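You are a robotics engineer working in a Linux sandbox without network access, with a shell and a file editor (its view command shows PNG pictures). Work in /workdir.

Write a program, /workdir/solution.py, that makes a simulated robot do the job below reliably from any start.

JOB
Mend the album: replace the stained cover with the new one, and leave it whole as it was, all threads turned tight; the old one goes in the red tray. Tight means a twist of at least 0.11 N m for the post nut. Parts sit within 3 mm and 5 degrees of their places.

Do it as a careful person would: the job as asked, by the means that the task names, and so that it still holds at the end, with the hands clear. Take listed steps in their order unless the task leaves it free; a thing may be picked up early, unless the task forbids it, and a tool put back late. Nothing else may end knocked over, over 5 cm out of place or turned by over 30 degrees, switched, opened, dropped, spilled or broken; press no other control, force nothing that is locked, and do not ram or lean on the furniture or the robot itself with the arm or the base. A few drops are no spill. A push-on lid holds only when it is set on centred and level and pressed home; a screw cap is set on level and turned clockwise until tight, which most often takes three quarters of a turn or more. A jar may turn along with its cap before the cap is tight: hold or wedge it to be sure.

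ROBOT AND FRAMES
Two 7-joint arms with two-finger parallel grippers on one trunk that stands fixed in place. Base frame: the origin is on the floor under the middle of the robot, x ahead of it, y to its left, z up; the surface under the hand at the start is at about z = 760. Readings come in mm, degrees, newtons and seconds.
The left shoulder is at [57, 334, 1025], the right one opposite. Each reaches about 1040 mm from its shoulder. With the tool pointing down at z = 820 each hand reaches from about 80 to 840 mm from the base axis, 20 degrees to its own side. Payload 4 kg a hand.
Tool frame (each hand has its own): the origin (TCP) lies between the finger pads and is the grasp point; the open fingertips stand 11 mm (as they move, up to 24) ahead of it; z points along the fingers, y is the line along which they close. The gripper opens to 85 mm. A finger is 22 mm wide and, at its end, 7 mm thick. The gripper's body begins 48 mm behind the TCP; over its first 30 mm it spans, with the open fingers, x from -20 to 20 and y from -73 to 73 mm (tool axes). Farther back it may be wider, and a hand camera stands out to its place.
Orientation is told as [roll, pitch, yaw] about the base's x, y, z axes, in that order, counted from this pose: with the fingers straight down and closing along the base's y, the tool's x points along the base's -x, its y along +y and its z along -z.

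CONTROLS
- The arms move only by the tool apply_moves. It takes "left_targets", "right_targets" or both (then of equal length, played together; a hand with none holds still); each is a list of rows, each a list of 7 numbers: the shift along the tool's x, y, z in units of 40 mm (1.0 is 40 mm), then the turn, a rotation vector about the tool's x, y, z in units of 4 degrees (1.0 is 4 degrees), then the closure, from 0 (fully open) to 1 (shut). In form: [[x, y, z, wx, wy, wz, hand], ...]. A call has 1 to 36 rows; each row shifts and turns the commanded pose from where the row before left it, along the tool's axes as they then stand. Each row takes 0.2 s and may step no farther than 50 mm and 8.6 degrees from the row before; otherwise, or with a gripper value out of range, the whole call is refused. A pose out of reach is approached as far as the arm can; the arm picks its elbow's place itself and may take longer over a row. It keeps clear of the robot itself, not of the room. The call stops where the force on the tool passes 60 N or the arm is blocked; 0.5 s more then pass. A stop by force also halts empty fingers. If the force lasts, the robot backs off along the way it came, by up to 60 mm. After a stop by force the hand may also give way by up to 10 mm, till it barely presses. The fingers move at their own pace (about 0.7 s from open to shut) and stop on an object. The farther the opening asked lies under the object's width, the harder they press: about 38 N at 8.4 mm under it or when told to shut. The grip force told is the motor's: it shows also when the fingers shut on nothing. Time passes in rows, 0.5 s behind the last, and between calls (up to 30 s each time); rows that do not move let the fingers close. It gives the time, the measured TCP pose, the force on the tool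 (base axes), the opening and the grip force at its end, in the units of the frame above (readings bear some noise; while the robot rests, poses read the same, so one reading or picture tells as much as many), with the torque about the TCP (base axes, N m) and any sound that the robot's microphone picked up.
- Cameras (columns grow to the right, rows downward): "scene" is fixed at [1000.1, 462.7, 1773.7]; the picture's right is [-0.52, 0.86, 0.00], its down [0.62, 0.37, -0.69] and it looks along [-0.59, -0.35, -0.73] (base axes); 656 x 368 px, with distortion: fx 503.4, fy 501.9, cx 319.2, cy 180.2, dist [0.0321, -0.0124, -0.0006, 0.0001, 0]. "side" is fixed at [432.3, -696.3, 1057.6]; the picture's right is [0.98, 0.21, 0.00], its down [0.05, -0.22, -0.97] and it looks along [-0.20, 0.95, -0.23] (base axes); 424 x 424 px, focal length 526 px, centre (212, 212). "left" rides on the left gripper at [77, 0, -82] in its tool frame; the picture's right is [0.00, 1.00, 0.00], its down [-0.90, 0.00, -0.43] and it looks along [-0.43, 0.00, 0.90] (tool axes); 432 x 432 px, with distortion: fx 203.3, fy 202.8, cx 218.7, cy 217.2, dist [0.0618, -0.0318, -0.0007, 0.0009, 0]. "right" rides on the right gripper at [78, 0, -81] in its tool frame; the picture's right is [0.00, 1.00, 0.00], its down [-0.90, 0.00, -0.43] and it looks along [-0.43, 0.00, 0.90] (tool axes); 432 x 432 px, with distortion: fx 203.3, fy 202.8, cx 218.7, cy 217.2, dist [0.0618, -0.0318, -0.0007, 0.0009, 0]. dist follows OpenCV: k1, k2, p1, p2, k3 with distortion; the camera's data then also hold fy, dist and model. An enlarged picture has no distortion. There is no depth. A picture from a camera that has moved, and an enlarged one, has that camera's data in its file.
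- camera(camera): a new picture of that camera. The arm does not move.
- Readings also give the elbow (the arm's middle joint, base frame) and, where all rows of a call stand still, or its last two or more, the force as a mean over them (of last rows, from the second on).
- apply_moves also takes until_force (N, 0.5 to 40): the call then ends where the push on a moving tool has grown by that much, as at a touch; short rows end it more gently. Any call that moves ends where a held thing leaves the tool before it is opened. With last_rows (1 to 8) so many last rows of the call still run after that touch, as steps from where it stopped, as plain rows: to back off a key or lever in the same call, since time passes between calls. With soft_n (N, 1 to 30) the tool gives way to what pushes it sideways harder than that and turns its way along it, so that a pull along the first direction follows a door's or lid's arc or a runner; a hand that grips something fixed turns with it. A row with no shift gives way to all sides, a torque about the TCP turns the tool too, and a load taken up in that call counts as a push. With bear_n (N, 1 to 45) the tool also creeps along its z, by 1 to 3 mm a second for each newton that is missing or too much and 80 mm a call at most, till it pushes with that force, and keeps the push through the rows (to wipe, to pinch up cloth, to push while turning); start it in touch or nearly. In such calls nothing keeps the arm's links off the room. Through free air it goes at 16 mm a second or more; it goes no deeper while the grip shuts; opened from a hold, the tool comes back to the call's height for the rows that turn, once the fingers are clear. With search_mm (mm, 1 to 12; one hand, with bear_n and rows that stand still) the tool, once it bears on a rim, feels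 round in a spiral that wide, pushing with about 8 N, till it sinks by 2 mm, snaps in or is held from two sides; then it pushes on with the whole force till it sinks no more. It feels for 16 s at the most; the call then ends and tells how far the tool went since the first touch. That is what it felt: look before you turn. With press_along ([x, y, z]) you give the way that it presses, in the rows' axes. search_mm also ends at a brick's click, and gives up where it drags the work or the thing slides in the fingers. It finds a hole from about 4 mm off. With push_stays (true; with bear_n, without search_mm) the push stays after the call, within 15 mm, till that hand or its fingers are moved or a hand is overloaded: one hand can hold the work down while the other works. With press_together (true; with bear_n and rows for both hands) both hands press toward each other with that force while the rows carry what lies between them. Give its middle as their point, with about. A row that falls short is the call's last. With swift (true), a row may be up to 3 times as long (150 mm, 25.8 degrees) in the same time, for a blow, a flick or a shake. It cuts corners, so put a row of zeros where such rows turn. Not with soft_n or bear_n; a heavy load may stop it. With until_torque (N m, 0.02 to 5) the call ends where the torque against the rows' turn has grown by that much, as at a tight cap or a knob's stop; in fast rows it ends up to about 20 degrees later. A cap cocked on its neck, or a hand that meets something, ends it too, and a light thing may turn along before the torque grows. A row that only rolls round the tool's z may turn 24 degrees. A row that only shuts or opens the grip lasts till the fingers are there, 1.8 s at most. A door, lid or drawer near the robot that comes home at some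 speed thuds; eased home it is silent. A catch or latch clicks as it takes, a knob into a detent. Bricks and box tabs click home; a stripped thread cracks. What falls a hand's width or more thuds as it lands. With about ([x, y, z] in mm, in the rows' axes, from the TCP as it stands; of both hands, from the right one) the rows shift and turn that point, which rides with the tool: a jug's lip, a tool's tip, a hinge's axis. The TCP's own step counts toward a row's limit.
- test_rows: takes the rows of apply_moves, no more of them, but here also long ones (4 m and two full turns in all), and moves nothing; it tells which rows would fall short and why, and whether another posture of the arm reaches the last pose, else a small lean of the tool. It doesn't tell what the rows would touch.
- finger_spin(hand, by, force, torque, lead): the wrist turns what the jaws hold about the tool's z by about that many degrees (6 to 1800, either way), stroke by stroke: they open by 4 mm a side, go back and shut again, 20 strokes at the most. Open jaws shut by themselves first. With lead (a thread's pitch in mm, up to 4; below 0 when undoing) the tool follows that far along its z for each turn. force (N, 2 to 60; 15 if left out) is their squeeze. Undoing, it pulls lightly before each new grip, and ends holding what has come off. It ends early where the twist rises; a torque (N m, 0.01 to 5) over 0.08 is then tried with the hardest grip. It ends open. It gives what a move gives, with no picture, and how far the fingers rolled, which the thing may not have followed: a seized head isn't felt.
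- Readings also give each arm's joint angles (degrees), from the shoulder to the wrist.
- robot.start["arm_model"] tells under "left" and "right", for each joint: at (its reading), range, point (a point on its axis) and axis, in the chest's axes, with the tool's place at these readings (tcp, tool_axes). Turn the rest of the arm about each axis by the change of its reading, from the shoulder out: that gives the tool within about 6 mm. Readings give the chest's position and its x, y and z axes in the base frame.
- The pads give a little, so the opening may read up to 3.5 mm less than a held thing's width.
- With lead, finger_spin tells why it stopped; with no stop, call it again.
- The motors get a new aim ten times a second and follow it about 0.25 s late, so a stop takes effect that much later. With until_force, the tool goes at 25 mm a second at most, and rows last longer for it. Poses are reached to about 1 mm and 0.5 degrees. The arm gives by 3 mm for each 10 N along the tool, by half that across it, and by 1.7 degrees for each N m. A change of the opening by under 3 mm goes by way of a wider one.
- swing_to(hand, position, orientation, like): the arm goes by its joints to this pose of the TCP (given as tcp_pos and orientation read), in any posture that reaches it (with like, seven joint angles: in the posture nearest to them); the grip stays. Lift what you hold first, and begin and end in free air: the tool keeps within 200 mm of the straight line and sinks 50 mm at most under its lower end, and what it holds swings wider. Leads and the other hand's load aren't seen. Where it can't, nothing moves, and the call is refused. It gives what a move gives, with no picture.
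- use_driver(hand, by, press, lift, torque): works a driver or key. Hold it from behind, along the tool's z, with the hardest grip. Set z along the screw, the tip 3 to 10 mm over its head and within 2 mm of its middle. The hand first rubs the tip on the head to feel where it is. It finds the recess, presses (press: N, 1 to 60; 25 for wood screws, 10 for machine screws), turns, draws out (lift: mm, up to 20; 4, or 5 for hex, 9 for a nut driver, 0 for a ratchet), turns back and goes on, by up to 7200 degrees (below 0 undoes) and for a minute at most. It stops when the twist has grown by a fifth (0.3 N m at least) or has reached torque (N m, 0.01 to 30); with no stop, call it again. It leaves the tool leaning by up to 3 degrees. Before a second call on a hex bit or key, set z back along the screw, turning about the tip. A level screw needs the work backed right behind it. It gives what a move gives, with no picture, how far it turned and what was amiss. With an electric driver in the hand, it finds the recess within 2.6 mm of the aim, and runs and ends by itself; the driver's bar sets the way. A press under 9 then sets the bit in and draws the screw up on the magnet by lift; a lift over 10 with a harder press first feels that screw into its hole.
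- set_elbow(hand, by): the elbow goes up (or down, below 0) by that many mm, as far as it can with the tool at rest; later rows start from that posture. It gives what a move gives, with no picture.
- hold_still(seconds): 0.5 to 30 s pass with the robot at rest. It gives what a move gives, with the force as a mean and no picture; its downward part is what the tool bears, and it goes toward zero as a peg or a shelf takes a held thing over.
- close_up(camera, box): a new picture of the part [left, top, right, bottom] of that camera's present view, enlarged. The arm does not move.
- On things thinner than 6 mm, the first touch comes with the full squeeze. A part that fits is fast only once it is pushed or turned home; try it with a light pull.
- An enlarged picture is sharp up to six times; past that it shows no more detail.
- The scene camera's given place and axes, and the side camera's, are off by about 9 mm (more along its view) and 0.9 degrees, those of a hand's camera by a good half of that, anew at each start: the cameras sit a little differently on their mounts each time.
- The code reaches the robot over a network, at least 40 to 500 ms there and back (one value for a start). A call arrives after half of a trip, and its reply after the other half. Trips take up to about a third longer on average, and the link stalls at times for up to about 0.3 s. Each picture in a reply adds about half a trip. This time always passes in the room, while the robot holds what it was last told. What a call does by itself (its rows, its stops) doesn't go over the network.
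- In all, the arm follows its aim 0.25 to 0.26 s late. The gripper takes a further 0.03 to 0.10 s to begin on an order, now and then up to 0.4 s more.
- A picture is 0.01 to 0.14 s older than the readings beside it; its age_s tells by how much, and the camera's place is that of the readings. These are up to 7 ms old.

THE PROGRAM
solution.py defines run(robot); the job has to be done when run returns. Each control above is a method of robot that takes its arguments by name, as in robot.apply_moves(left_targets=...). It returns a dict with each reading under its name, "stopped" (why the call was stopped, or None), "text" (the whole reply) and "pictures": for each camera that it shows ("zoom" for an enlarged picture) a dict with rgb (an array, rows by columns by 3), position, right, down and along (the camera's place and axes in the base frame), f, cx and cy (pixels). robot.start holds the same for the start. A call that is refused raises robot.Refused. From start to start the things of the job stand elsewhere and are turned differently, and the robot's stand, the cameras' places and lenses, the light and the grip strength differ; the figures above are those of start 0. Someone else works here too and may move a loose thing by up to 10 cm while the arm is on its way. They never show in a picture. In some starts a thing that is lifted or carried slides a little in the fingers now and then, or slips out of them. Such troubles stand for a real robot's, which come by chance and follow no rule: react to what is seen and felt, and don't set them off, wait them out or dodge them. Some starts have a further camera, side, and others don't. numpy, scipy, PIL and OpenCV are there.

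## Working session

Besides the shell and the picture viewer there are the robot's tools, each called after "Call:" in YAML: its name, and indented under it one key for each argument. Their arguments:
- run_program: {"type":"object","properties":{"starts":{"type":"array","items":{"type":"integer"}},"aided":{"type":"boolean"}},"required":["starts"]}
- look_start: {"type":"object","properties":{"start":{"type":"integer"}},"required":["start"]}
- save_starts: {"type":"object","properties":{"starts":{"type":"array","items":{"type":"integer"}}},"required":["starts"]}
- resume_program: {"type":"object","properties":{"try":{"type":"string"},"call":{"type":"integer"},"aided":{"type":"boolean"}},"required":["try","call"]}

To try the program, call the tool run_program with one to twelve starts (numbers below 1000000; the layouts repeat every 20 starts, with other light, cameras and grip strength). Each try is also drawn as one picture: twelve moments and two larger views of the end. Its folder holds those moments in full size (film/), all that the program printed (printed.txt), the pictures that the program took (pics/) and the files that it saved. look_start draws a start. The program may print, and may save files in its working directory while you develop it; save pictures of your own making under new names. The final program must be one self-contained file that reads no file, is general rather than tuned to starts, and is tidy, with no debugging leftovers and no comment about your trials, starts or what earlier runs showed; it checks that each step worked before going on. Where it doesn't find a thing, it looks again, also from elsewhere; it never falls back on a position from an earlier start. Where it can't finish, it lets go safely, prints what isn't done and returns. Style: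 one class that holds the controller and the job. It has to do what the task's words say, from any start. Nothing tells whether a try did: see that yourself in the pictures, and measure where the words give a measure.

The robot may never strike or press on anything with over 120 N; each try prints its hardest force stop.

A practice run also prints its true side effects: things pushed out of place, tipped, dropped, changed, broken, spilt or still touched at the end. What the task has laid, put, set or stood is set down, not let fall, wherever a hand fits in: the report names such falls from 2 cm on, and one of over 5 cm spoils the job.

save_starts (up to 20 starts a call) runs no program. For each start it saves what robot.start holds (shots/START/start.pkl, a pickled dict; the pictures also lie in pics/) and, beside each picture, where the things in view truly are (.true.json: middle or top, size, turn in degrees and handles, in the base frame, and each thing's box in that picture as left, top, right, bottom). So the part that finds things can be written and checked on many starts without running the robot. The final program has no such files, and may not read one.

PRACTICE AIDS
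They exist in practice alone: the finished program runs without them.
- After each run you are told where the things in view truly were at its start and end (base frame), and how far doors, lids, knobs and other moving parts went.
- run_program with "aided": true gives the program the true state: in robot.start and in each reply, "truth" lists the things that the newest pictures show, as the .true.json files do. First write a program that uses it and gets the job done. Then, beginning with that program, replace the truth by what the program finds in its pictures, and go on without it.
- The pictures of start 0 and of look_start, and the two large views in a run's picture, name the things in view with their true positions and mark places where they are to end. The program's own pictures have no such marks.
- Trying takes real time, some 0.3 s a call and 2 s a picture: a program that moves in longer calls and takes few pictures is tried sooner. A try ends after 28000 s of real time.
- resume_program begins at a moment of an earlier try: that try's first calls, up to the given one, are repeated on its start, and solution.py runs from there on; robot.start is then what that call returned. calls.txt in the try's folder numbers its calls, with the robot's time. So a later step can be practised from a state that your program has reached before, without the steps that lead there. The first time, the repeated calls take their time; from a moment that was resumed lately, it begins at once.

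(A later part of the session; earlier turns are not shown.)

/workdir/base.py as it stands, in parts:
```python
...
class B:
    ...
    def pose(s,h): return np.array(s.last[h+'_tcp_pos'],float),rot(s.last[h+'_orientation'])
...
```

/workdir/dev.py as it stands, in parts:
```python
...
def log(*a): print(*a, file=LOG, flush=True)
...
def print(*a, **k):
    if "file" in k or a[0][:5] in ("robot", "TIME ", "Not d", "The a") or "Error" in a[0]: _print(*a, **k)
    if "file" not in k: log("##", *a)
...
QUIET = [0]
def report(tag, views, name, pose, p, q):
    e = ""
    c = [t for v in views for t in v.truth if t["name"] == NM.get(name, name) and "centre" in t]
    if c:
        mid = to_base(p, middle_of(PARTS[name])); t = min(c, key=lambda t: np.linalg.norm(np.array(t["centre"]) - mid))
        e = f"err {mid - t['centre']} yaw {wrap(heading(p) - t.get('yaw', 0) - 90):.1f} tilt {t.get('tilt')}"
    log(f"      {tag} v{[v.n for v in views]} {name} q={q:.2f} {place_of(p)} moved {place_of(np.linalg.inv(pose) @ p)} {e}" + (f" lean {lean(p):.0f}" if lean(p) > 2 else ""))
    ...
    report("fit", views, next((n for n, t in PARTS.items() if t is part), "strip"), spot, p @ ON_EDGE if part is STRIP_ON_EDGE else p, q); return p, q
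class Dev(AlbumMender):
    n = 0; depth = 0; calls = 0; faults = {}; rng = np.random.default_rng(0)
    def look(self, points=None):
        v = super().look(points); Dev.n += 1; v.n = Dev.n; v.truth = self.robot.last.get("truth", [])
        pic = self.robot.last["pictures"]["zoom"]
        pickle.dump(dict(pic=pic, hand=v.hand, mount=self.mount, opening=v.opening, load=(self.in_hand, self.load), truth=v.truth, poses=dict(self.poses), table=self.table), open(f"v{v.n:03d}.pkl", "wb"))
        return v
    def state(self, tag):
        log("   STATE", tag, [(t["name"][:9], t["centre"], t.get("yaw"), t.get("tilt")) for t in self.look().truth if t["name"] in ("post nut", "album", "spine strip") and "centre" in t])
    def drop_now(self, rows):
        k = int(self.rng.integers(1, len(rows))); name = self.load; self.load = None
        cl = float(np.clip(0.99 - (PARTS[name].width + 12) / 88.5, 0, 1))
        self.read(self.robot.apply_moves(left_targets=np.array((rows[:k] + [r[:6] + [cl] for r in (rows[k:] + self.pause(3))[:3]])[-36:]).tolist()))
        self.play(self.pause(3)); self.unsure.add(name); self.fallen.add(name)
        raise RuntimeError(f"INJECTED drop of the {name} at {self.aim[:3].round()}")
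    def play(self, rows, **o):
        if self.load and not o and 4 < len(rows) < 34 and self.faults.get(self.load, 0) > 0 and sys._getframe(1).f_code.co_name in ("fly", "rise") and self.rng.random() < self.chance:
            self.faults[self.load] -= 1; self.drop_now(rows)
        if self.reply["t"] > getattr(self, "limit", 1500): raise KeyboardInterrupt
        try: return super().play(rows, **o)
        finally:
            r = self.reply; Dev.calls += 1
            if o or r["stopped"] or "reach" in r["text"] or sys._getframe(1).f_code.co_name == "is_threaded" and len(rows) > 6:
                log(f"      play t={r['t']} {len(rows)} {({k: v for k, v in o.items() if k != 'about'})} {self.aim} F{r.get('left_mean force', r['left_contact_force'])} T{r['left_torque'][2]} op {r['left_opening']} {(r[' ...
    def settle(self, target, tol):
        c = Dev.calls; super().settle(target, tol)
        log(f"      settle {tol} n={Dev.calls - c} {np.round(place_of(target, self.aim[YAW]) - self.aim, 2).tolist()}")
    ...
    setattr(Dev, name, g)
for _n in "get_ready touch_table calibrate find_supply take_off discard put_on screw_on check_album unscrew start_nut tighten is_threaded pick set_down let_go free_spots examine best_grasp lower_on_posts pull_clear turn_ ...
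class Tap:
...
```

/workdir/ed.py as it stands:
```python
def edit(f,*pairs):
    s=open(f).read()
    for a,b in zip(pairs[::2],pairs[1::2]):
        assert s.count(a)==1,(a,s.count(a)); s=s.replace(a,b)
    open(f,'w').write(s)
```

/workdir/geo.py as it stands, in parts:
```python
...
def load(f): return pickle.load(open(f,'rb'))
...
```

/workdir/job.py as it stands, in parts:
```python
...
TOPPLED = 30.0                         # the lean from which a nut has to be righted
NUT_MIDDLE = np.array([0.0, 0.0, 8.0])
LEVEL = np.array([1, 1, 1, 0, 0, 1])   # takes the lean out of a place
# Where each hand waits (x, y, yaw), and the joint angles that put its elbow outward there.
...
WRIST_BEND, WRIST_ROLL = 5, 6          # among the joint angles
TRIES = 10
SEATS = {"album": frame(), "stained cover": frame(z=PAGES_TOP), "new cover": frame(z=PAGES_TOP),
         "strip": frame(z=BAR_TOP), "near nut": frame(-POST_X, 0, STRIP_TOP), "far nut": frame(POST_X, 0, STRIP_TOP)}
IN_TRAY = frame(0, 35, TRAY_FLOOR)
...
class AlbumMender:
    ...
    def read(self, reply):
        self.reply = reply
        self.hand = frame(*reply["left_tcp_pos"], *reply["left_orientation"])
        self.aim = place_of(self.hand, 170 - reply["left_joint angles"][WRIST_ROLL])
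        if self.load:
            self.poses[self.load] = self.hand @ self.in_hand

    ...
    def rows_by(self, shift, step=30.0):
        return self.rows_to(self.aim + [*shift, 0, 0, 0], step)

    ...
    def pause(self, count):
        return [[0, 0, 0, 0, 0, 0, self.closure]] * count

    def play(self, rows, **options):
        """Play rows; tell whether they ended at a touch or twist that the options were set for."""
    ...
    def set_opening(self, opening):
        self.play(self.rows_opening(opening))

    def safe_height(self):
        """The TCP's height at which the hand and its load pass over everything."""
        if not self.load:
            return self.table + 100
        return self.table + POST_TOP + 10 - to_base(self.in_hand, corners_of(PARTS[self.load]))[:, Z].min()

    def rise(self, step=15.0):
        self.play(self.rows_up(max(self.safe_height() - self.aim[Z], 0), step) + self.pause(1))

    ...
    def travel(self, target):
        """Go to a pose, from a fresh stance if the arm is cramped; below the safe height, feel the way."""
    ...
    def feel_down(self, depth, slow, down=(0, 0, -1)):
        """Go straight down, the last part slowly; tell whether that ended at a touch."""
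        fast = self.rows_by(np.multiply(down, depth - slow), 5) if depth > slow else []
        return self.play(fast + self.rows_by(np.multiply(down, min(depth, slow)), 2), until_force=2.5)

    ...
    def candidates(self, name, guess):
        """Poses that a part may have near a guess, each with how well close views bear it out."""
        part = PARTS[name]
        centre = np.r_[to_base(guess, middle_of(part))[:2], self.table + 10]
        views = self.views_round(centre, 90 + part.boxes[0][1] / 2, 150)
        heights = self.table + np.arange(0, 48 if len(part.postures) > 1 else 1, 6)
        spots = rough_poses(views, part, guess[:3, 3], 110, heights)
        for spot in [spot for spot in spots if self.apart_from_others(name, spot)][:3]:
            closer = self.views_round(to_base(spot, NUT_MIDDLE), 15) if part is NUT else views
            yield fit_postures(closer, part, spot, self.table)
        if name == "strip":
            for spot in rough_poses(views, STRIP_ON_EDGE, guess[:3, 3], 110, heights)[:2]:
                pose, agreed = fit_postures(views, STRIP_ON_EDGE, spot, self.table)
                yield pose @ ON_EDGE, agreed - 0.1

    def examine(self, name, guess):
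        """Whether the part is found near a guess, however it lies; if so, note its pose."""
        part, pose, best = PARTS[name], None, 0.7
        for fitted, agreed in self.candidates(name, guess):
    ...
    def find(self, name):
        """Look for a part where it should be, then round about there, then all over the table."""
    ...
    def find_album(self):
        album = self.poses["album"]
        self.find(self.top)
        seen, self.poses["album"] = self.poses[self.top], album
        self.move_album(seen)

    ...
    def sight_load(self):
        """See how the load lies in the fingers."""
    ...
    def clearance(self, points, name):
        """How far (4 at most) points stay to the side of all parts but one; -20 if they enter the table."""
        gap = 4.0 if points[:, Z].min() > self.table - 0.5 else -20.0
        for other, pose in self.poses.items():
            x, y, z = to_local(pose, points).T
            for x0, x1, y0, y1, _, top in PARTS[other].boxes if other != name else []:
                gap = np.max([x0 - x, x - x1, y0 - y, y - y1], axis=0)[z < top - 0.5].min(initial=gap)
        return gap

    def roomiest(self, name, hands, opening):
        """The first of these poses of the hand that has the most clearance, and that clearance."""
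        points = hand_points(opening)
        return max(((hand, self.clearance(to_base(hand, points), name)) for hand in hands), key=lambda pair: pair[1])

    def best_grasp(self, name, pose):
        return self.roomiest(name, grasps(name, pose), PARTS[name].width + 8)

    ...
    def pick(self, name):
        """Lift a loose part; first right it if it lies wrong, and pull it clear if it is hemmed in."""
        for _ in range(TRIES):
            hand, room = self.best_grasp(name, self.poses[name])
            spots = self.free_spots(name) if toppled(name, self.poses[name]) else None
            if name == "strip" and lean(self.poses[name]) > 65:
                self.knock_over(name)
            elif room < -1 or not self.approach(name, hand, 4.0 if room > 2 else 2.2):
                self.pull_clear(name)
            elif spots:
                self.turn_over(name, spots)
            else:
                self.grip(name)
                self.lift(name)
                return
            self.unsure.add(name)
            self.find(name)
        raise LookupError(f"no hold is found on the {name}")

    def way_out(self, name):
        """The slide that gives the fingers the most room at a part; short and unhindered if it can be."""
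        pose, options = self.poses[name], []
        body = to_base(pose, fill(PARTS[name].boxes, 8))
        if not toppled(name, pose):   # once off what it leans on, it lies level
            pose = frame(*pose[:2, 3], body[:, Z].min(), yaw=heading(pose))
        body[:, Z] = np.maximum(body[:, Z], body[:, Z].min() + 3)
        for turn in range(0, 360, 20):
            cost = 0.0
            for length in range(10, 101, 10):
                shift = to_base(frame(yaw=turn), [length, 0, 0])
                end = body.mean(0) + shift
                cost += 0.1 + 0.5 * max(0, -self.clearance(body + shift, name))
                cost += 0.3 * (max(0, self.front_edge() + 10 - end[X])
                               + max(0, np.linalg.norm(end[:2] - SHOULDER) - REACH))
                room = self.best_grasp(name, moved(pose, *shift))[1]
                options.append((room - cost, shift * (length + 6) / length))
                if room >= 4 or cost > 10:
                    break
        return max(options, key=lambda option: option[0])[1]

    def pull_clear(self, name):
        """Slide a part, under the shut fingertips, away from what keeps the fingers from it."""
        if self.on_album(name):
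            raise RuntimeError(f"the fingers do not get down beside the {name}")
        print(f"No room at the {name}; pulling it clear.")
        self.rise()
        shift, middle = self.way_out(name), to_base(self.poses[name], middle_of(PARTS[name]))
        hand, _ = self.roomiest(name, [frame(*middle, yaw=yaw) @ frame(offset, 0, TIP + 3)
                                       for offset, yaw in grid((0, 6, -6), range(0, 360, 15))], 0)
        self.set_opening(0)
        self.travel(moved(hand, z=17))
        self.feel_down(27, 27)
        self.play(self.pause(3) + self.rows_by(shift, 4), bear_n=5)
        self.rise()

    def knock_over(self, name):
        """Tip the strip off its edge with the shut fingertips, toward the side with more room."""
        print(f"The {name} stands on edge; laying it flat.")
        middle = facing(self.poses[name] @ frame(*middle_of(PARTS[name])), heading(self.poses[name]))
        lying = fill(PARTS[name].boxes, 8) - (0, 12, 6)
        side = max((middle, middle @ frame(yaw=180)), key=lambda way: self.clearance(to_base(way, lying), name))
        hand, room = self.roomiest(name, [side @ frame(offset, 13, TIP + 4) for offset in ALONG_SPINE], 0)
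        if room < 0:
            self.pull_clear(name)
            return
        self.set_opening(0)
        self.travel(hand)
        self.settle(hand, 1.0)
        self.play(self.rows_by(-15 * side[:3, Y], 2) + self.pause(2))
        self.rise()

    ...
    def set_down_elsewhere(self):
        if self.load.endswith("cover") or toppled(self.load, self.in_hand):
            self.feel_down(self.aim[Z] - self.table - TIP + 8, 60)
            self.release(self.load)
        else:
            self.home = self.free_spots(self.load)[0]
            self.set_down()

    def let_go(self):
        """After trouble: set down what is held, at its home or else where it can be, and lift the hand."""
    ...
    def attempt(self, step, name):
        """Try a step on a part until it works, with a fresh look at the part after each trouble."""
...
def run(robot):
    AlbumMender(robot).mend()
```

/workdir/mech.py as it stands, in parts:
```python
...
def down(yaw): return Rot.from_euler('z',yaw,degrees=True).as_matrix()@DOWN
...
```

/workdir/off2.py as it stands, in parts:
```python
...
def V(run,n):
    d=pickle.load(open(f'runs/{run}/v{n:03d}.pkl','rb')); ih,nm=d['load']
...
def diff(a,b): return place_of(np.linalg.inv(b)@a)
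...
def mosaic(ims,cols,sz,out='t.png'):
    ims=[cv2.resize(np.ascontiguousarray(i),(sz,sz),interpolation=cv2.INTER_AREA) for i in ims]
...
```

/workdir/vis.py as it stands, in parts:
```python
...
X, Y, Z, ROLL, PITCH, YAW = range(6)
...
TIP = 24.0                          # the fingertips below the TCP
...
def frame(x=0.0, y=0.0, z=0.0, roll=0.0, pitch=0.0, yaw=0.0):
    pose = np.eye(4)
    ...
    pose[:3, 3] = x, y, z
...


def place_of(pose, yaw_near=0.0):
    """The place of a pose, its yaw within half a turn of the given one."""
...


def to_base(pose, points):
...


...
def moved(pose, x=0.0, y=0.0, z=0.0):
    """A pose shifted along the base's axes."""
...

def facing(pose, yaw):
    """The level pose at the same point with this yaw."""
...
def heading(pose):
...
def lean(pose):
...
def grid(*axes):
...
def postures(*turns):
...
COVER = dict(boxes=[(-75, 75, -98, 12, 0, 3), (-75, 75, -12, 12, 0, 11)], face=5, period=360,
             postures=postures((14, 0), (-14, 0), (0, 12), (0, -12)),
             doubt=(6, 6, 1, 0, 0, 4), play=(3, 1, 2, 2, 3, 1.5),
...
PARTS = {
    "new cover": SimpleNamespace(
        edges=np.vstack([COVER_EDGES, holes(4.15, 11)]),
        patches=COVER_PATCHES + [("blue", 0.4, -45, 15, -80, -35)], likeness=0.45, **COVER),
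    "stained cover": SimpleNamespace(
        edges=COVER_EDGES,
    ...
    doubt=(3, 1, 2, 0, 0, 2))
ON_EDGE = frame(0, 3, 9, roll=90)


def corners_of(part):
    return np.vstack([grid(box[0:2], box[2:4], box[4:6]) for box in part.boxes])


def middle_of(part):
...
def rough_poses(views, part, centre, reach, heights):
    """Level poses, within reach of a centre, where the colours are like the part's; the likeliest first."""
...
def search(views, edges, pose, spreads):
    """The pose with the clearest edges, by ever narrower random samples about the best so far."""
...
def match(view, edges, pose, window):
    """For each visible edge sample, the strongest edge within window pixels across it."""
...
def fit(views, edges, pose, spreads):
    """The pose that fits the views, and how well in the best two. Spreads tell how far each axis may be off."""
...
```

View /workdir/t.png

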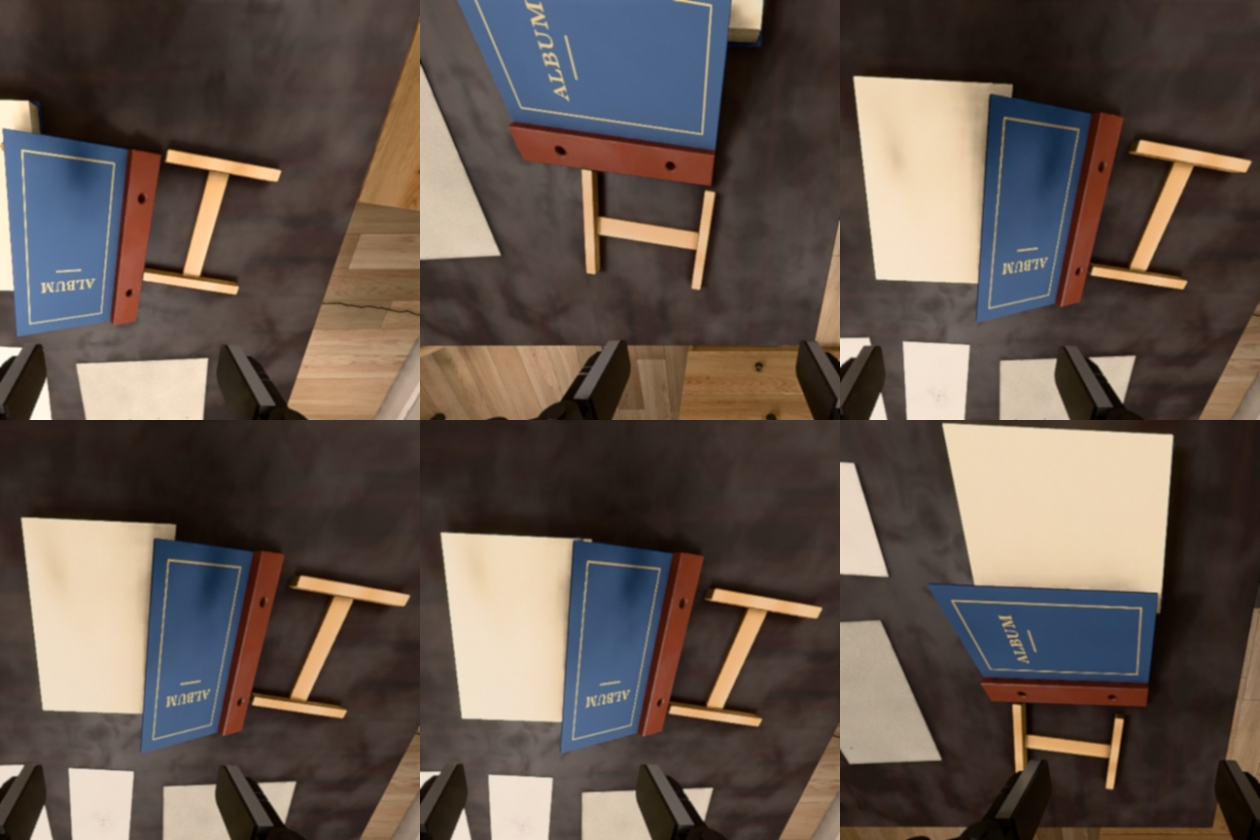

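```bash
cd /workdir && cat > t13.py <<'EOF'
from ed import edit
edit('vis.py','''postures=postures((14, 0), (-14, 0), (0, 12), (0, -12)),''','''postures=postures((14, 0), (-14, 0), (0, 12), (0, -12), (-30, 0), (-45, 0)),''')
edit('job.py','''        """How far (4 at most) points stay to the side of all parts but one; -20 if they enter the table."""
        gap = 4.0 if points[:, Z].min() > self.table - 0.5 else -20.0
''','''        """How far (4 at most) points stay to the side of all parts but one; less if they enter the table."""
        gap = min(4.0, 5.5 + 3 * (points[:, Z].min() - self.table))
''')
edit('job.py','''        if not self.load:
            return self.table + 100
''','''        if not self.load:
            tops = [to_base(pose, corners_of(PARTS[name]))[:, Z].max() for name, pose in self.poses.items()]
            return max([self.table + 60, *tops]) + TIP + 16
''')
edit('job.py','''        for _ in range(TRIES):
            hand, room''','''        for tried in range(TRIES):
            hand, room''')
edit('job.py','''                self.pull_clear(name)
            elif spots:''','''                self.pull_clear(name, 10 + 5 * tried)
            elif spots:''')
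edit('job.py','''    def way_out(self, name):
        """The slide that gives the fingers the most room at a part; short and unhindered if it can be."""''','''    def way_out(self, name, least):
        """The slide, of some least length, that gives the fingers the most room at a part with the least hindrance."""''')
edit('job.py','''                room = self.best_grasp(name, moved(pose, *shift))[1]
                options.append((room - cost, shift * (length + 6) / length))
                if room >= 4 or cost > 10:
                    break
''','''                if length >= least:
                    room = self.best_grasp(name, moved(pose, *shift))[1]
                    options.append((room - cost, shift * (length + 6) / length))
                    if room >= 4 or cost > 10:
                        break
''')
edit('job.py','''    def pull_clear(self, name):''','''    def pull_clear(self, name, least=10):''')
edit('job.py','''        shift, middle = self.way_out(name), to_base(self.poses[name], middle_of(PARTS[name]))
        hand, _ = self.roomiest(name, [frame(*middle, yaw=yaw) @ frame(offset, 0, TIP + 3)
                                       for offset, yaw in grid((0, 6, -6), range(0, 360, 15))], 0)
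''','''        pose = self.poses[name]
        if name.endswith("cover") and place_of(pose)[ROLL] < -PROPPED:   # it sinks as its bar is drawn downhill
            downhill = frame(yaw=heading(pose))[:3, Y]
            shift, spot = 22 * downhill, to_base(pose, BAR_RIDGE) + 4 * downhill
        else:
            shift, spot = self.way_out(name, least), to_base(pose, middle_of(PARTS[name]))
        hand, _ = self.roomiest(name, [frame(*spot, yaw=heading(pose) + turn) @ frame(offset, 0, TIP + 3)
                                       for offset, turn in grid((0, 6, -6), range(0, 360, 15))], 0)
''')
edit('job.py','''NUT_MIDDLE = np.array([0.0, 0.0, 8.0])
''','''PROPPED = 22.0                         # the lean from which a cover has to be brought down
NUT_MIDDLE = np.array([0.0, 0.0, 8.0])
BAR_RIDGE = np.array([0.0, -12.0, 11.0])
''')
EOF
python t13.py
cat > x8.py <<'EOF'
def experiment(m, k):
    m.limit = 800; name = "new cover"
    for s in [(m.get_ready, "stained cover"), (m.find, "tray"), (m.find_supply, "new cover")]: m.attempt(*s)
    def fetch(n): m.find(n); m.pick(n); m.sight_load()
    for i in range(6):
        if not m.attempt(fetch, name): break
        d, dx, dyaw = m.rng.uniform(26, 80), m.rng.uniform(-35, 35), m.rng.uniform(-12, 12)
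        try:
            m.find_album(); m.travel(m.poses["album"] @ frame(dx, d, 60, yaw=dyaw) @ np.linalg.inv(m.in_hand))
            m.load = None; m.set_opening(40); m.play(m.pause(3)); log(f"## DROP d={d:.0f} dx={dx:.0f} yaw={dyaw:.0f}")
        except RuntimeError as e: log("## natural", e); m.let_go()
        m.unsure.add(name)
    print("robot ok", i)
EOF
cat vis.py job.py dev.py x8.py > solution.py && python -c "import ast;ast.parse(open('solution.py').read())" && awk 'length>120' vis.py job.py
```

```text
(no output)
```

Call:
run_program:
  starts: [212,200,202,205,209,213]
  aided: true

```text
start 212: the program ran to its end; ended at 800 s after 239 calls; force stops 0; side effects: none; picture: runs/028_start212/film.png
truly, at the start (base frame, mm): album middle [492.0, 133.0, 784.0], turned -96.0 degrees; new cover middle [515.0, 317.0, 777.0], turned -102.0 degrees; spine strip middle [497.0, 176.0, 796.0], turned -96.0 degrees; post nut middle [455.0, 180.0, 805.0], turned -96.0 degrees; post nut middle [539.0, 172.0, 805.0], turned -96.0 degrees; stained cover middle [492.0, 133.0, 787.0], turned -96.0 degrees; red tray top [477.0, -70.0, 764.0], turned -90.0 degrees; red tray middle [477.0, -70.0, 771.0], turned -90.0 degrees; blank board middle [715.0, 20.0, 761.0], turned 2.0 degrees; cover board middle [715.0, 270.0, 761.0], turned -87.0 degrees; blank board middle [720.0, 120.0, 761.0], turned -3.0 degrees; bone folder middle [825.0, 339.0, 763.0], turned -82.0 degrees
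truly, at the end (base frame, mm): album middle [492.0, 133.0, 784.0], turned -96.0 degrees; new cover middle [540.0, 206.0, 799.0], turned -96.0 degrees; spine strip middle [497.0, 176.0, 796.0], turned -96.0 degrees; post nut middle [455.0, 180.0, 805.0], turned -96.0 degrees; post nut middle [539.0, 171.0, 805.0], turned -96.0 degrees; stained cover middle [492.0, 133.0, 787.0], turned -96.0 degrees; red tray top [477.0, -70.0, 764.0], turned -90.0 degrees; cover rest middle [515.0, 317.0, 766.0], turned -12.0 degrees; cover board middle [715.0, 270.0, 761.0], turned -87.0 degrees; blank board middle [720.0, 120.0, 761.0], turned -3.0 degrees; blank board middle [715.0, 20.0, 761.0], turned 2.0 degrees; eraser middle [830.0, 210.0, 766.0], turned -70.0 degrees; bone folder middle [825.0, 339.0, 763.0], turned -82.0 degrees; red tray middle [477.0, -70.0, 771.0], turned -90.0 degrees; ruler middle [895.0, 150.0, 761.0], turned -88.0 degrees; curved needle middle [648.0, -499.0, 763.0], turned 84.0 degrees
TIME LIMIT
robot time 800.4 real 1908 views 79 calls 158

start 200: the program ran to its end; ended at 811 s after 281 calls; force stops 0; side effects: none; picture: runs/028_start200/film.png
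truly, at the start (base frame, mm): album middle [430.0, 85.0, 784.0], turned -113.0 degrees; new cover middle [362.0, 274.0, 777.0], turned -99.0 degrees; spine strip middle [447.0, 125.0, 796.0], turned -113.0 degrees; post nut middle [409.0, 141.0, 805.0], turned -113.0 degrees; post nut middle [486.0, 108.0, 805.0], turned -113.0 degrees; stained cover middle [430.0, 85.0, 787.0], turned -113.0 degrees; red tray top [377.0, -120.0, 764.0], turned -90.0 degrees; red tray middle [377.0, -120.0, 771.0], turned -90.0 degrees; cover rest middle [362.0, 274.0, 766.0], turned -9.0 degrees; blank board middle [615.0, -30.0, 761.0], turned 2.0 degrees; cover board middle [615.0, 220.0, 761.0], turned -87.0 degrees; blank board middle [620.0, 70.0, 761.0], turned -3.0 degrees; bone folder middle [725.0, 288.0, 763.0], turned -82.0 degrees; pencil middle [745.0, 0.0, 764.0], turned 82.0 degrees
truly, at the end (base frame, mm): album middle [430.0, 85.0, 784.0], turned -113.0 degrees; new cover middle [447.0, 157.0, 802.0], turned -113.0 degrees; spine strip middle [447.0, 124.0, 796.0], turned -113.0 degrees; post nut middle [409.0, 141.0, 805.0], turned -113.0 degrees; post nut middle [486.0, 108.0, 805.0], turned -113.0 degrees; stained cover middle [430.0, 85.0, 787.0], turned -113.0 degrees; red tray top [377.0, -120.0, 764.0], turned -90.0 degrees; cover board middle [615.0, 220.0, 761.0], turned -87.0 degrees; cover rest middle [362.0, 275.0, 766.0], turned -8.0 degrees; blank board middle [620.0, 70.0, 761.0], turned -3.0 degrees; eraser middle [730.0, 160.0, 766.0], turned -70.0 degrees; bone folder middle [725.0, 288.0, 763.0], turned -82.0 degrees; blank board middle [615.0, -30.0, 761.0], turned 2.0 degrees; ruler middle [795.0, 100.0, 761.0], turned -88.0 degrees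; pencil middle [745.0, 0.0, 764.0], turned 82.0 degrees; red tray middle [377.0, -120.0, 771.0], turned -90.0 degrees
TIME LIMIT
robot time 810.8 real 1556 views 79 calls 200

start 202: the program ran to its end; ended at 801 s after 247 calls; force stops 0; side effects: none; picture: runs/028_start202/film.png
truly, at the start (base frame, mm): album middle [388.0, 83.0, 784.0], turned -55.0 degrees; new cover middle [431.0, 265.0, 777.0], turned -68.0 degrees; spine strip middle [363.0, 118.0, 796.0], turned -55.0 degrees; post nut middle [329.0, 94.0, 805.0], turned -55.0 degrees; post nut middle [398.0, 142.0, 805.0], turned -55.0 degrees; stained cover middle [388.0, 83.0, 787.0], turned -55.0 degrees; red tray top [377.0, -120.0, 764.0], turned -90.0 degrees; red tray middle [377.0, -120.0, 771.0], turned -90.0 degrees; cover board middle [615.0, 220.0, 761.0], turned -87.0 degrees; blank board middle [615.0, -30.0, 761.0], turned 2.0 degrees; bone folder middle [725.0, 288.0, 763.0], turned -82.0 degrees; blank board middle [620.0, 70.0, 761.0], turned -3.0 degrees
truly, at the end (base frame, mm): album middle [388.0, 83.0, 784.0], turned -55.0 degrees; new cover middle [336.0, 134.0, 803.0], turned -55.0 degrees; spine strip middle [363.0, 118.0, 796.0], turned -55.0 degrees; post nut middle [329.0, 94.0, 805.0], turned -55.0 degrees; post nut middle [398.0, 142.0, 805.0], turned -55.0 degrees; stained cover middle [388.0, 83.0, 787.0], turned -55.0 degrees; red tray top [377.0, -120.0, 764.0], turned -90.0 degrees; cover rest middle [431.0, 265.0, 766.0], turned 22.0 degrees; red tray middle [377.0, -120.0, 771.0], turned -90.0 degrees; cover board middle [615.0, 220.0, 761.0], turned -87.0 degrees; blank board middle [620.0, 70.0, 761.0], turned -3.0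 degrees; blank board middle [615.0, -30.0, 761.0], turned 2.0 degrees; red thread tail middle [608.0, -571.0, 763.0]; red thread middle [618.0, -551.0, 763.0]
TIME LIMIT
robot time 800.9 real 1780 views 70 calls 175

start 205: the program ran to its end; ended at 824 s after 257 calls; force stops 0; side effects: none; picture: runs/028_start205/film.png
truly, at the start (base frame, mm): album middle [412.0, 16.0, 784.0], turned -125.0 degrees; new cover middle [378.0, 227.0, 777.0], turned -101.0 degrees; spine strip middle [436.0, 52.0, 796.0], turned -125.0 degrees; post nut middle [402.0, 76.0, 805.0], turned -125.0 degrees; post nut middle [471.0, 28.0, 805.0], turned -125.0 degrees; stained cover middle [412.0, 16.0, 787.0], turned -125.0 degrees; red tray top [377.0, -170.0, 764.0], turned -90.0 degrees; red tray middle [377.0, -170.0, 771.0], turned -90.0 degrees; blank board middle [615.0, -80.0, 761.0], turned 2.0 degrees; blank board middle [620.0, 20.0, 761.0], turned -3.0 degrees; cover board middle [615.0, 170.0, 761.0], turned -87.0 degrees; red thread end middle [754.0, -262.0, 763.0]; pencil middle [745.0, -50.0, 764.0], turned 82.0 degrees; thread roll middle [802.0, -227.0, 783.0], turned -78.0 degrees; bone folder middle [725.0, 238.0, 763.0], turned -82.0 degrees; eraser middle [730.0, 110.0, 766.0], turned -70.0 degrees
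truly, at the end (base frame, mm): album middle [412.0, 16.0, 784.0], turned -125.0 degrees; new cover middle [457.0, 63.0, 808.0], turned -125.0 degrees; spine strip middle [436.0, 52.0, 796.0], turned -125.0 degrees; post nut middle [402.0, 76.0, 805.0], turned -125.0 degrees; post nut middle [471.0, 28.0, 805.0], turned -125.0 degrees; stained cover middle [412.0, 16.0, 787.0], turned -125.0 degrees; red tray top [377.0, -170.0, 764.0], turned -90.0 degrees; blank board middle [620.0, 20.0, 761.0], turned -3.0 degrees; cover board middle [615.0, 170.0, 761.0], turned -87.0 degrees; blank board middle [615.0, -80.0, 761.0], turned 2.0 degrees; eraser middle [730.0, 110.0, 766.0], turned -70.0 degrees; cover rest middle [378.0, 227.0, 766.0], turned -11.0 degrees; pencil middle [745.0, -50.0, 764.0], turned 82.0 degrees; ruler middle [795.0, 50.0, 761.0], turned -88.0 degrees; bone folder middle [725.0, 238.0, 763.0], turned -82.0 degrees; red tray middle [377.0, -170.0, 771.0], turned -90.0 degrees
TIME LIMIT
robot time 824.1 real 1824 views 94 calls 161

start 209: the program ran to its end; ended at 800 s after 264 calls; force stops 0; side effects: none; picture: runs/028_start209/film.png
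truly, at the start (base frame, mm): album middle [500.0, -34.0, 784.0], turned -110.0 degrees; new cover middle [489.0, 159.0, 777.0], turned -91.0 degrees; spine strip middle [515.0, 6.0, 796.0], turned -110.0 degrees; post nut middle [475.0, 21.0, 805.0], turned -110.0 degrees; post nut middle [554.0, -8.0, 805.0], turned -110.0 degrees; stained cover middle [500.0, -34.0, 787.0], turned -110.0 degrees; red tray top [477.0, -220.0, 764.0], turned -90.0 degrees; red tray middle [477.0, -220.0, 771.0], turned -90.0 degrees; blank board middle [715.0, -130.0, 761.0], turned 2.0 degrees; blank board middle [720.0, -30.0, 761.0], turned -3.0 degrees; cover board middle [715.0, 120.0, 761.0], turned -87.0 degrees
truly, at the end (base frame, mm): album middle [500.0, -34.0, 784.0], turned -110.0 degrees; new cover middle [547.0, 39.0, 797.0], turned -110.0 degrees; spine strip middle [515.0, 6.0, 796.0], turned -110.0 degrees; post nut middle [475.0, 21.0, 805.0], turned -110.0 degrees; post nut middle [554.0, -8.0, 805.0], turned -110.0 degrees; stained cover middle [500.0, -34.0, 787.0], turned -110.0 degrees; red tray top [477.0, -220.0, 764.0], turned -90.0 degrees; cover rest middle [489.0, 159.0, 766.0], turned -1.0 degrees; cover board middle [715.0, 120.0, 761.0], turned -87.0 degrees; blank board middle [720.0, -30.0, 761.0], turned -3.0 degrees; eraser middle [830.0, 60.0, 766.0], turned -70.0 degrees; blank board middle [715.0, -130.0, 761.0], turned 2.0 degrees; bone folder middle [825.0, 188.0, 763.0], turned -82.0 degrees; red tray middle [477.0, -220.0, 771.0], turned -90.0 degrees; pencil middle [845.0, -100.0, 764.0], turned 82.0 degrees; ruler middle [895.0, 0.0, 761.0], turned -88.0 degrees
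TIME LIMIT
robot time 800.2 real 1494 views 72 calls 190

start 213: the program ran to its end; ended at 801 s after 242 calls; force stops 0; side effects: none; picture: runs/028_start213/film.png
truly, at the start (base frame, mm): album middle [560.0, 84.0, 784.0], turned -55.0 degrees; new cover middle [526.0, 279.0, 777.0], turned -67.0 degrees; spine strip middle [535.0, 119.0, 796.0], turned -55.0 degrees; post nut middle [501.0, 94.0, 805.0], turned -55.0 degrees; post nut middle [570.0, 143.0, 805.0], turned -55.0 degrees; stained cover middle [560.0, 84.0, 787.0], turned -55.0 degrees; red tray top [527.0, -120.0, 764.0], turned -90.0 degrees; red tray middle [527.0, -120.0, 771.0], turned -90.0 degrees; cover board middle [765.0, 220.0, 761.0], turned -87.0 degrees
truly, at the end (base frame, mm): album middle [560.0, 83.0, 784.0], turned -55.0 degrees; new cover middle [493.0, 121.0, 804.0], turned -54.0 degrees; spine strip middle [535.0, 119.0, 796.0], turned -55.0 degrees; post nut middle [501.0, 94.0, 805.0], turned -55.0 degrees; post nut middle [570.0, 143.0, 805.0], turned -55.0 degrees; stained cover middle [560.0, 83.0, 787.0], turned -55.0 degrees; red tray top [527.0, -120.0, 764.0], turned -90.0 degrees; cover rest middle [526.0, 279.0, 766.0], turned 23.0 degrees; red tray middle [527.0, -120.0, 771.0], turned -90.0 degrees; cover board middle [765.0, 220.0, 761.0], turned -87.0 degrees; blank board middle [770.0, 70.0, 761.0], turned -3.0 degrees; blank board middle [765.0, -30.0, 761.0], turned 2.0 degrees
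TIME LIMIT
robot time 801.0 real 1660 views 68 calls 172
```

```bash
cd /workdir && cat > t16.py <<'EOF'
import re,sys,glob
for f in sorted(glob.glob(f'runs/{sys.argv[1]}_*/log.txt')):
    out=[]; on=False
    for i,l in enumerate(open(f),1):
        if l.startswith('## DROP'): on=True; out.append(f"\n  @{i} "+l[8:].strip())
        elif not on: continue
        elif l.startswith('## No room'): out.append('PULL')
        elif l.startswith('## ') and 'robot' not in l: out.append('['+l[3:].replace('Trouble: ','').replace('the new cover ','').strip()[:28]+']')
        elif m:=re.search(r"fit v\[(\d+), .*? q=([\d.]+) .* tilt (\d+)(?: lean (\d+))?",l): out.append(f"v{m[1]}:q{m[2][1:]}:{m[3]}/{m[4]}")
        elif m:=re.match(r"\s*clearance (\S+)",l): out.append('c'+m[1])
        elif m:=re.search(r"fit v\[(\d+)\] new cover q=([\d.]+)",l): out.append(f"s{m[2][1:]}")
    print(f[5:17],' '.join(out))
EOF
python t16.py 028
```

```text
028_start200 
  @36 d=67 dx=-24 yaw=-10 v21:q.94:27/27 c4.0 s.83 s.86 
  @49 d=48 dx=-14 yaw=5 v28:q.85:44/44 c-6.8 PULL v32:q.88:44/43 c-6.9 PULL v36:q.89:44/43 c-7.1 PULL v40:q.90:44/43 c-7.2 PULL v44:q.88:44/43 c-6.9 PULL v48:q.86:43/43 c-6.8 PULL v52:q.89:43/43 c-7.4 PULL v56:q.90:43/43 c-6.6 PULL v60:q.90:43/43 c-7.1 PULL v64:q.90:43/43 c-7.1 PULL v68:q.90:43/43 [no hold is found on the new ] v72:q.88:43/43 c-6.7 PULL v76:q.90:43/43 c-6.8 PULL [TIME LIMIT]
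028_start202 
  @36 d=63 dx=-14 yaw=1 v21:q.43:45/10 v21:q.27:45/19 v21:q.26:45/3 v26:q.88:45/45 c-7.9 PULL v30:q.85:45/45 c-7.4 PULL v34:q.88:45/45 c-8.2 PULL v38:q.87:45/45 c-7.6 PULL v42:q.86:45/45 c-7.7 PULL v46:q.88:45/45 c-7.9 PULL v50:q.86:45/44 c-7.5 PULL v54:q.87:45/44 c-7.6 PULL v58:q.43:45/None v58:q.32:45/10 v58:q.39:45/16 v63:q.87:45/44 c-7.7 PULL v67:q.88:45/44 c-8.3 PULL [TIME LIMIT]
028_start205 
  @36 d=70 dx=3 yaw=-9 v21:q.41:34/10 v21:q.00:34/8 v21:q.18:34/3 v26:q.48:34/None v26:q.00:34/4 v26:q.19:34/7 v30:q.89:34/33 c-1.0 PULL v34:q.91:34/33 c-1.2 PULL v38:q.90:34/33 c-0.5 s.91 s.87 
  @79 d=41 dx=12 yaw=-4 v50:q.46:54/8 v54:q.35:54/10 v59:q.37:54/3 v63:q.42:54/18 v73:q.00:54/4 v77:q.42:54/5 [is nowhere to be seen.] v86:q.38:54/3 v91:q.38:54/10 [TIME LIMIT]
028_start209 
  @36 d=69 dx=20 yaw=7 v21:q.89:36/35 c-2.3 PULL v25:q.89:36/35 c-2.2 PULL v29:q.89:36/35 c-2.8 PULL v33:q.89:36/35 c-2.4 PULL v37:q.90:36/35 c-2.9 PULL v41:q.90:36/35 c-2.9 PULL v45:q.90:36/35 c-2.9 PULL v49:q.89:36/35 c-2.3 PULL v53:q.89:36/35 c-2.4 PULL v57:q.89:36/35 c-3.0 PULL v61:q.89:36/35 [no hold is found on the new ] v65:q.90:36/35 c-2.6 PULL v69:q.90:36/35 c-2.7 PULL [TIME LIMIT]
028_start212 
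  @36 d=50 dx=34 yaw=11 v21:q.86:40/40 c-5.2 PULL v25:q.59:40/36 v25:q.36:40/36 v25:q.23:40/3 v30:q.60:40/37 v30:q.34:40/5 v30:q.21:40/11 v35:q.88:40/40 c-5.1 PULL v39:q.40:40/3 v39:q.29:40/6 v39:q.24:40/3 v44:q.89:40/40 c-5.3 PULL v48:q.90:40/40 c-5.4 PULL v52:q.00:40/40 v52:q.33:40/6 v52:q.23:40/16 v57:q.00:40/40 v57:q.32:40/5 v57:q.20:40/4 v62:q.88:40/40 c-5.3 PULL v66:q.37:40/6 v66:q.33:40/5 v66:q.21:40/3 v71:q.44:40/14 v71:q.35:40/5 v71:q.23:40/None v76:q.88:40/40 c-5.7 PULL [TIME LIMIT]
028_start213 
  @36 d=59 dx=-33 yaw=3 v21:q.85:47/47 c-9.2 PULL v25:q.83:47/47 c-9.7 PULL v29:q.84:47/47 c-9.2 PULL v33:q.83:47/47 c-9.5 PULL v37:q.84:47/47 c-8.9 PULL v41:q.84:47/47 c-9.1 PULL v45:q.40:47/12 v45:q.19:47/15 v45:q.37:47/13 v50:q.85:47/46 c-9.6 PULL v54:q.84:47/46 c-9.3 PULL v58:q.83:47/47 c-8.9 PULL v62:q.84:47/46 c-9.2 PULL [TIME LIMIT]
```

```bash
cd /workdir; ./lg 028_start209 39 64 | grep -E "play|fit"; ./lg 028_start200 51 66 | grep -E "play|fit"; cat > t12.py <<'EOF'
from off2 import *
vs=[V('028_start205',n) for n in (21,23,50,52)]+[V('028_start209',n) for n in (21,23)]
mosaic([(v.rgb*255).astype('u1')[:,:,::-1] for v in vs],3,400)
EOF
python t12.py
```

```text
 play t=190.7 9 {uforce: 4} [556.5 70.4 826.6 0.2 0.1 -20.6] F[0.6, 0.2, -0.4] T-0.01 op 0.0 
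 play t=194.1 14 {uforce: 2.5} [557.1 71.1 806. 0.2 0.2 -20.1] F[0.4, -0.7, -0.3] T-0.01 op 0.0 
 play t=196.6 9 {bear_n: 5} [564.7 91.6 795.1 0.2 0.2 -20.1] F[0.6, -0.5, 0.1] T-0.02 op 0.0 
 fit v[25, 26, 27, 28] new cover q=0.89 [557. 69.1 767.2 -35.4 -0.1 -20.4] err [-0.1 0.2 -0.4] yaw -0.4 tilt 36 lean 35
 play t=238.8 9 {uforce: 4} [557.1 69.2 826.8 0.2 0.3 -20.5] F[0.2, 0.0, -0.1] T0.02 op 0.0 
 play t=242.1 14 {uforce: 2.5} [557.7 69.6 806.9 0.2 0.3 -20.5] F[-0.2, 0.8, 0.1] T-0.02 op 0.0 
 play t=244.7 9 {bear_n: 5} [565.4 90.2 796.6 0.2 0.3 -20.5] F[0.3, -0.6, -0.2] T-0.01 op 0.0 
 fit v[29, 30, 31, 32] new cover q=0.89 [557.2 68.8 767. -35.4 -0.1 -20.4] err [-0.9 -0. -0.6] yaw -0.4 tilt 36 lean 35
 fit v[28, 29, 30, 31] new cover q=0.85 [458.2 181.6 768.6 -43.5 -0.2 -22.9] err [0.5 -0.6 0.2] yaw 0.1 tilt 44 lean 44
 play t=236.7 12 {uforce: 4} [458.9 184.3 828.3 0.1 -0.1 -23.3] F[-0.5, -0.4, -0.5] T0.01 op 0.0 
 play t=239.9 14 {uforce: 2.5} [459. 184.8 808.8 0.1 -0.1 -23.3] F[0.3, -0.1, 0.2] T0.02 op 0.0 
 play t=242.3 9 {bear_n: 5} [468.1 205.2 797.5 0. -0.1 -23.3] F[0.0, 0.4, -0.2] T0.01 op 0.0 
 fit v[32, 33, 34, 35] new cover q=0.88 [458.3 181.7 768.5 -43.5 -0.1 -23. ] err [0.5 -0.6 0.1] yaw 0.0 tilt 44 lean 43
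```

View /workdir/t.png

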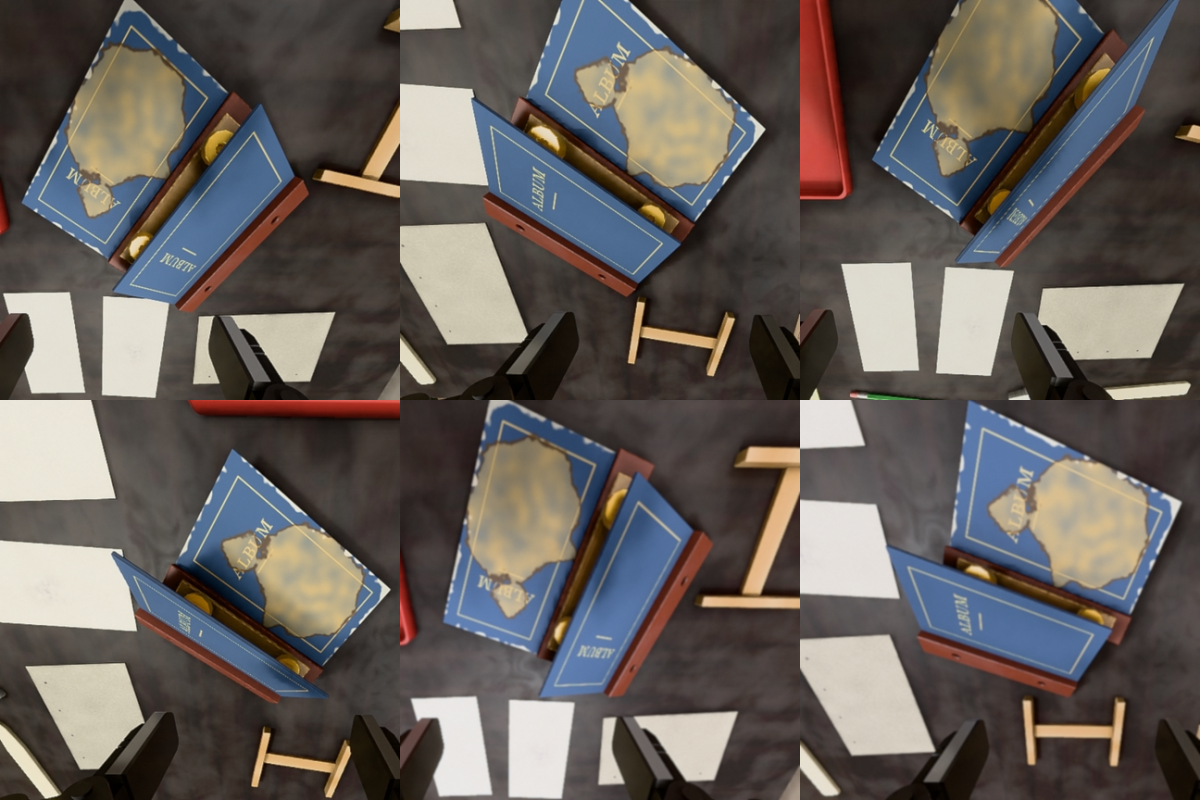

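```bash
cd /workdir && cat > t13.py <<'EOF'
from ed import edit
edit('vis.py','''postures=postures((14, 0), (-14, 0), (0, 12), (0, -12), (-30, 0), (-45, 0)),''','''postures=postures((14, 0), (-14, 0), (0, 12), (0, -12)),''')
edit('vis.py','''ON_EDGE = frame(0, 3, 9, roll=90)
''','''ON_EDGE = frame(0, 3, 9, roll=90)
# Of a cover that is propped up steeply, only the bar and the foot of the board lie near the table.
COVER_FOOT = SimpleNamespace(
    patches=[("blue", 0.8, -72, 72, -30, -12), ("blue", -0.6, -75, 75, -6, 12), ("red", 0.4, -73, 73, -8, 8),
             ("red", -0.4, -73, 73, 16, 30), ("blue", -0.2, -90, -80, -25, 0), ("blue", -0.2, 80, 90, -25, 0)],
    likeness=0.4, face=18, period=360)
''')
open('vis.py','a').write('''

def fit_propped(views, part, spot):
    """The best fit of a cover whose bar stands on the table near a level pose."""
    return max((fit(views, part.edges, spot @ frame(0, -5, 8, roll=roll), (4, 4, 3, 7, 3, 4))
                for roll in (-30, -42, -54)), key=lambda result: result[1])
''')
EOF
python t13.py; cat > t14.py <<'EOF'
from off2 import *
import sys
def go(run,n):
    vs=[V(run,n+i) for i in range(4)]; part=PARTS['new cover']; t0=time.time()
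    t=[x for x in vs[0].truth if x['name']=='new cover' and 'centre' in x][0]; c=np.array(t['centre']); s=f"{run[4:]} v{n} tilt {t['tilt']}:"
    for sp in rough_poses(vs,COVER_FOOT,vs[0].poses['new cover'][:3,3],110,[vs[0].table])[:3]:
        p,q=fit_propped(vs,part,sp); s+=f" q={q:.2f} lean {lean(p):.0f} err {np.linalg.norm(to_base(p,middle_of(part))-c):.1f} from {diff(facing(p,heading(p)),sp)[[0,1,5]].round()};"
        if q>.8: break
    print(s,round(time.time()-t0),'s',flush=True)
L=[('028_start205',21),('028_start205',50),('028_start205',59),('028_start202',21),('028_start212',25),('028_start212',39),('028_start213',45),('028_start200',21),('027_start212',117),('028_start209',21)]
for a in L[int(sys.argv[1])::2]: go(*a)
EOF
export OMP_NUM_THREADS=1; python t14.py 0 & python t14.py 1; wait
```

```text
start205 v50 tilt 54: q=0.90 lean 54 err 0.9 from [ 0. -5.  0.]; 10 s
start205 v21 tilt 34: q=0.94 lean 33 err 0.5 from [ 2. -1. -0.]; 10 s
start205 v59 tilt 54: q=0.94 lean 54 err 0.8 from [ 4. -6.  0.]; 10 s
start202 v21 tilt 45: q=0.92 lean 45 err 0.7 from [ 0. -4.  0.]; 12 s
start212 v25 tilt 40: q=0.93 lean 40 err 0.7 from [ 1. -2. -1.]; 11 s
start212 v39 tilt 40: q=0.93 lean 40 err 0.5 from [ 1. -2. -1.]; 12 s
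start213 v45 tilt 47: q=0.87 lean 47 err 0.7 from [ 1. -4.  1.]; 11 s
start200 v21 tilt 27: q=0.94 lean 27 err 0.2 from [-1. -3.  3.]; 11 s
start212 v117 tilt 28: q=0.88 lean 28 err 0.7 from [ 1.  1. -2.]; 12 s
start209 v21 tilt 36: q=0.93 lean 35 err 0.5 from [-2. -1. -0.]; 11 s
```

```bash
cd /workdir && cat > t13.py <<'EOF'
from ed import edit
edit('job.py','''        pose = self.poses[name]
        if name.endswith("cover") and place_of(pose)[ROLL] < -PROPPED:   # it sinks as its bar is drawn downhill
            downhill = frame(yaw=heading(pose))[:3, Y]
            shift, spot = 22 * downhill, to_base(pose, BAR_RIDGE) + 4 * downhill
        else:
            shift, spot = self.way_out(name, least), to_base(pose, middle_of(PARTS[name]))
        hand, _ = self.roomiest(name, [frame(*spot, yaw=heading(pose) + turn) @ frame(offset, 0, TIP + 3)
                                       for offset, turn in grid((0, 6, -6), range(0, 360, 15))], 0)
''','''        shift, middle = self.way_out(name, least), to_base(self.poses[name], middle_of(PARTS[name]))
        hand, _ = self.roomiest(name, [frame(*middle, yaw=yaw) @ frame(offset, 0, TIP + 3)
                                       for offset, yaw in grid((0, 6, -6), range(0, 360, 15))], 0)
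''')
edit('job.py','''BAR_RIDGE = np.array([0.0, -12.0, 11.0])
''','''BEHIND_BAR = np.array([0.0, -26.0, 3.0])
''')
edit('job.py','''                self.pull_clear(name, 10 + 5 * tried)
''','''                if name in COVERS and place_of(self.poses[name])[ROLL] < -PROPPED:
                    self.draw_down(name)
                else:
                    self.pull_clear(name, 10 + 5 * tried)
''')
edit('job.py','''    def knock_over(self, name):''','''    def draw_down(self, name):
        """Hook a propped-up cover's bar with the shut fingertips and draw it outward, so that the cover sinks."""
        print(f"The {name} is propped up; drawing it down.")
        pose = self.poses[name]
        roll, yaw = max(place_of(pose)[ROLL], -50), heading(pose)
        hand = frame(*to_base(pose, BEHIND_BAR), roll=roll, yaw=yaw) @ frame(z=TIP)
        self.set_opening(0)
        self.travel(hand @ frame(z=12))
        self.feel_down(16, 16, -hand[:3, Z])
        self.play(self.rows_by(7 * pose[:3, Y], 2) + self.rows_by(25 * frame(yaw=yaw)[:3, Y], 2), until_force=10)
        self.rise()

    def knock_over(self, name):''')
edit('job.py','''                yield pose @ ON_EDGE, agreed - 0.1
''','''                yield pose @ ON_EDGE, agreed - 0.1
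        if name in COVERS:
            for spot in rough_poses(views, COVER_FOOT, guess[:3, 3], 110, [self.table])[:2]:
                yield fit_propped(views, part, spot)
''')
edit('job.py','''if self.load.endswith("cover") or''','''if self.load in COVERS or''')
edit('job.py','''TRIES = 10
''','''TRIES = 10
COVERS = ("stained cover", "new cover")
''')
edit('dev.py','''class Dev(''','''_fit_propped = fit_propped
def fit_propped(views, part, spot):
    QUIET[0] = 1; p, q = _fit_propped(views, part, spot); QUIET[0] = 0
    report("fit", views, next(n for n, t in PARTS.items() if t is part), spot, p, q); return p, q
class Dev(''')
edit('dev.py','swing knock_over"','swing knock_over draw_down"')
edit('t16.py',"elif l.startswith('## No room')","elif 'propped' in l: out.append('DRAW')\n        elif l.startswith('## No room')")
edit('t16.py','''out.append(f"v{m[1]}:q{m[2][1:]}:{m[3]}/{m[4]}")''','''out.append(f"v{m[1]}:q{m[2][1:]}:{m[3]}/{m[4]}" if float(m[2])>.7 else 'x')''')
EOF
python t13.py; cat vis.py job.py dev.py x8.py > solution.py && python -c "import ast;ast.parse(open('solution.py').read())" && awk 'length>120' vis.py job.py
```

```text
(no output)
```

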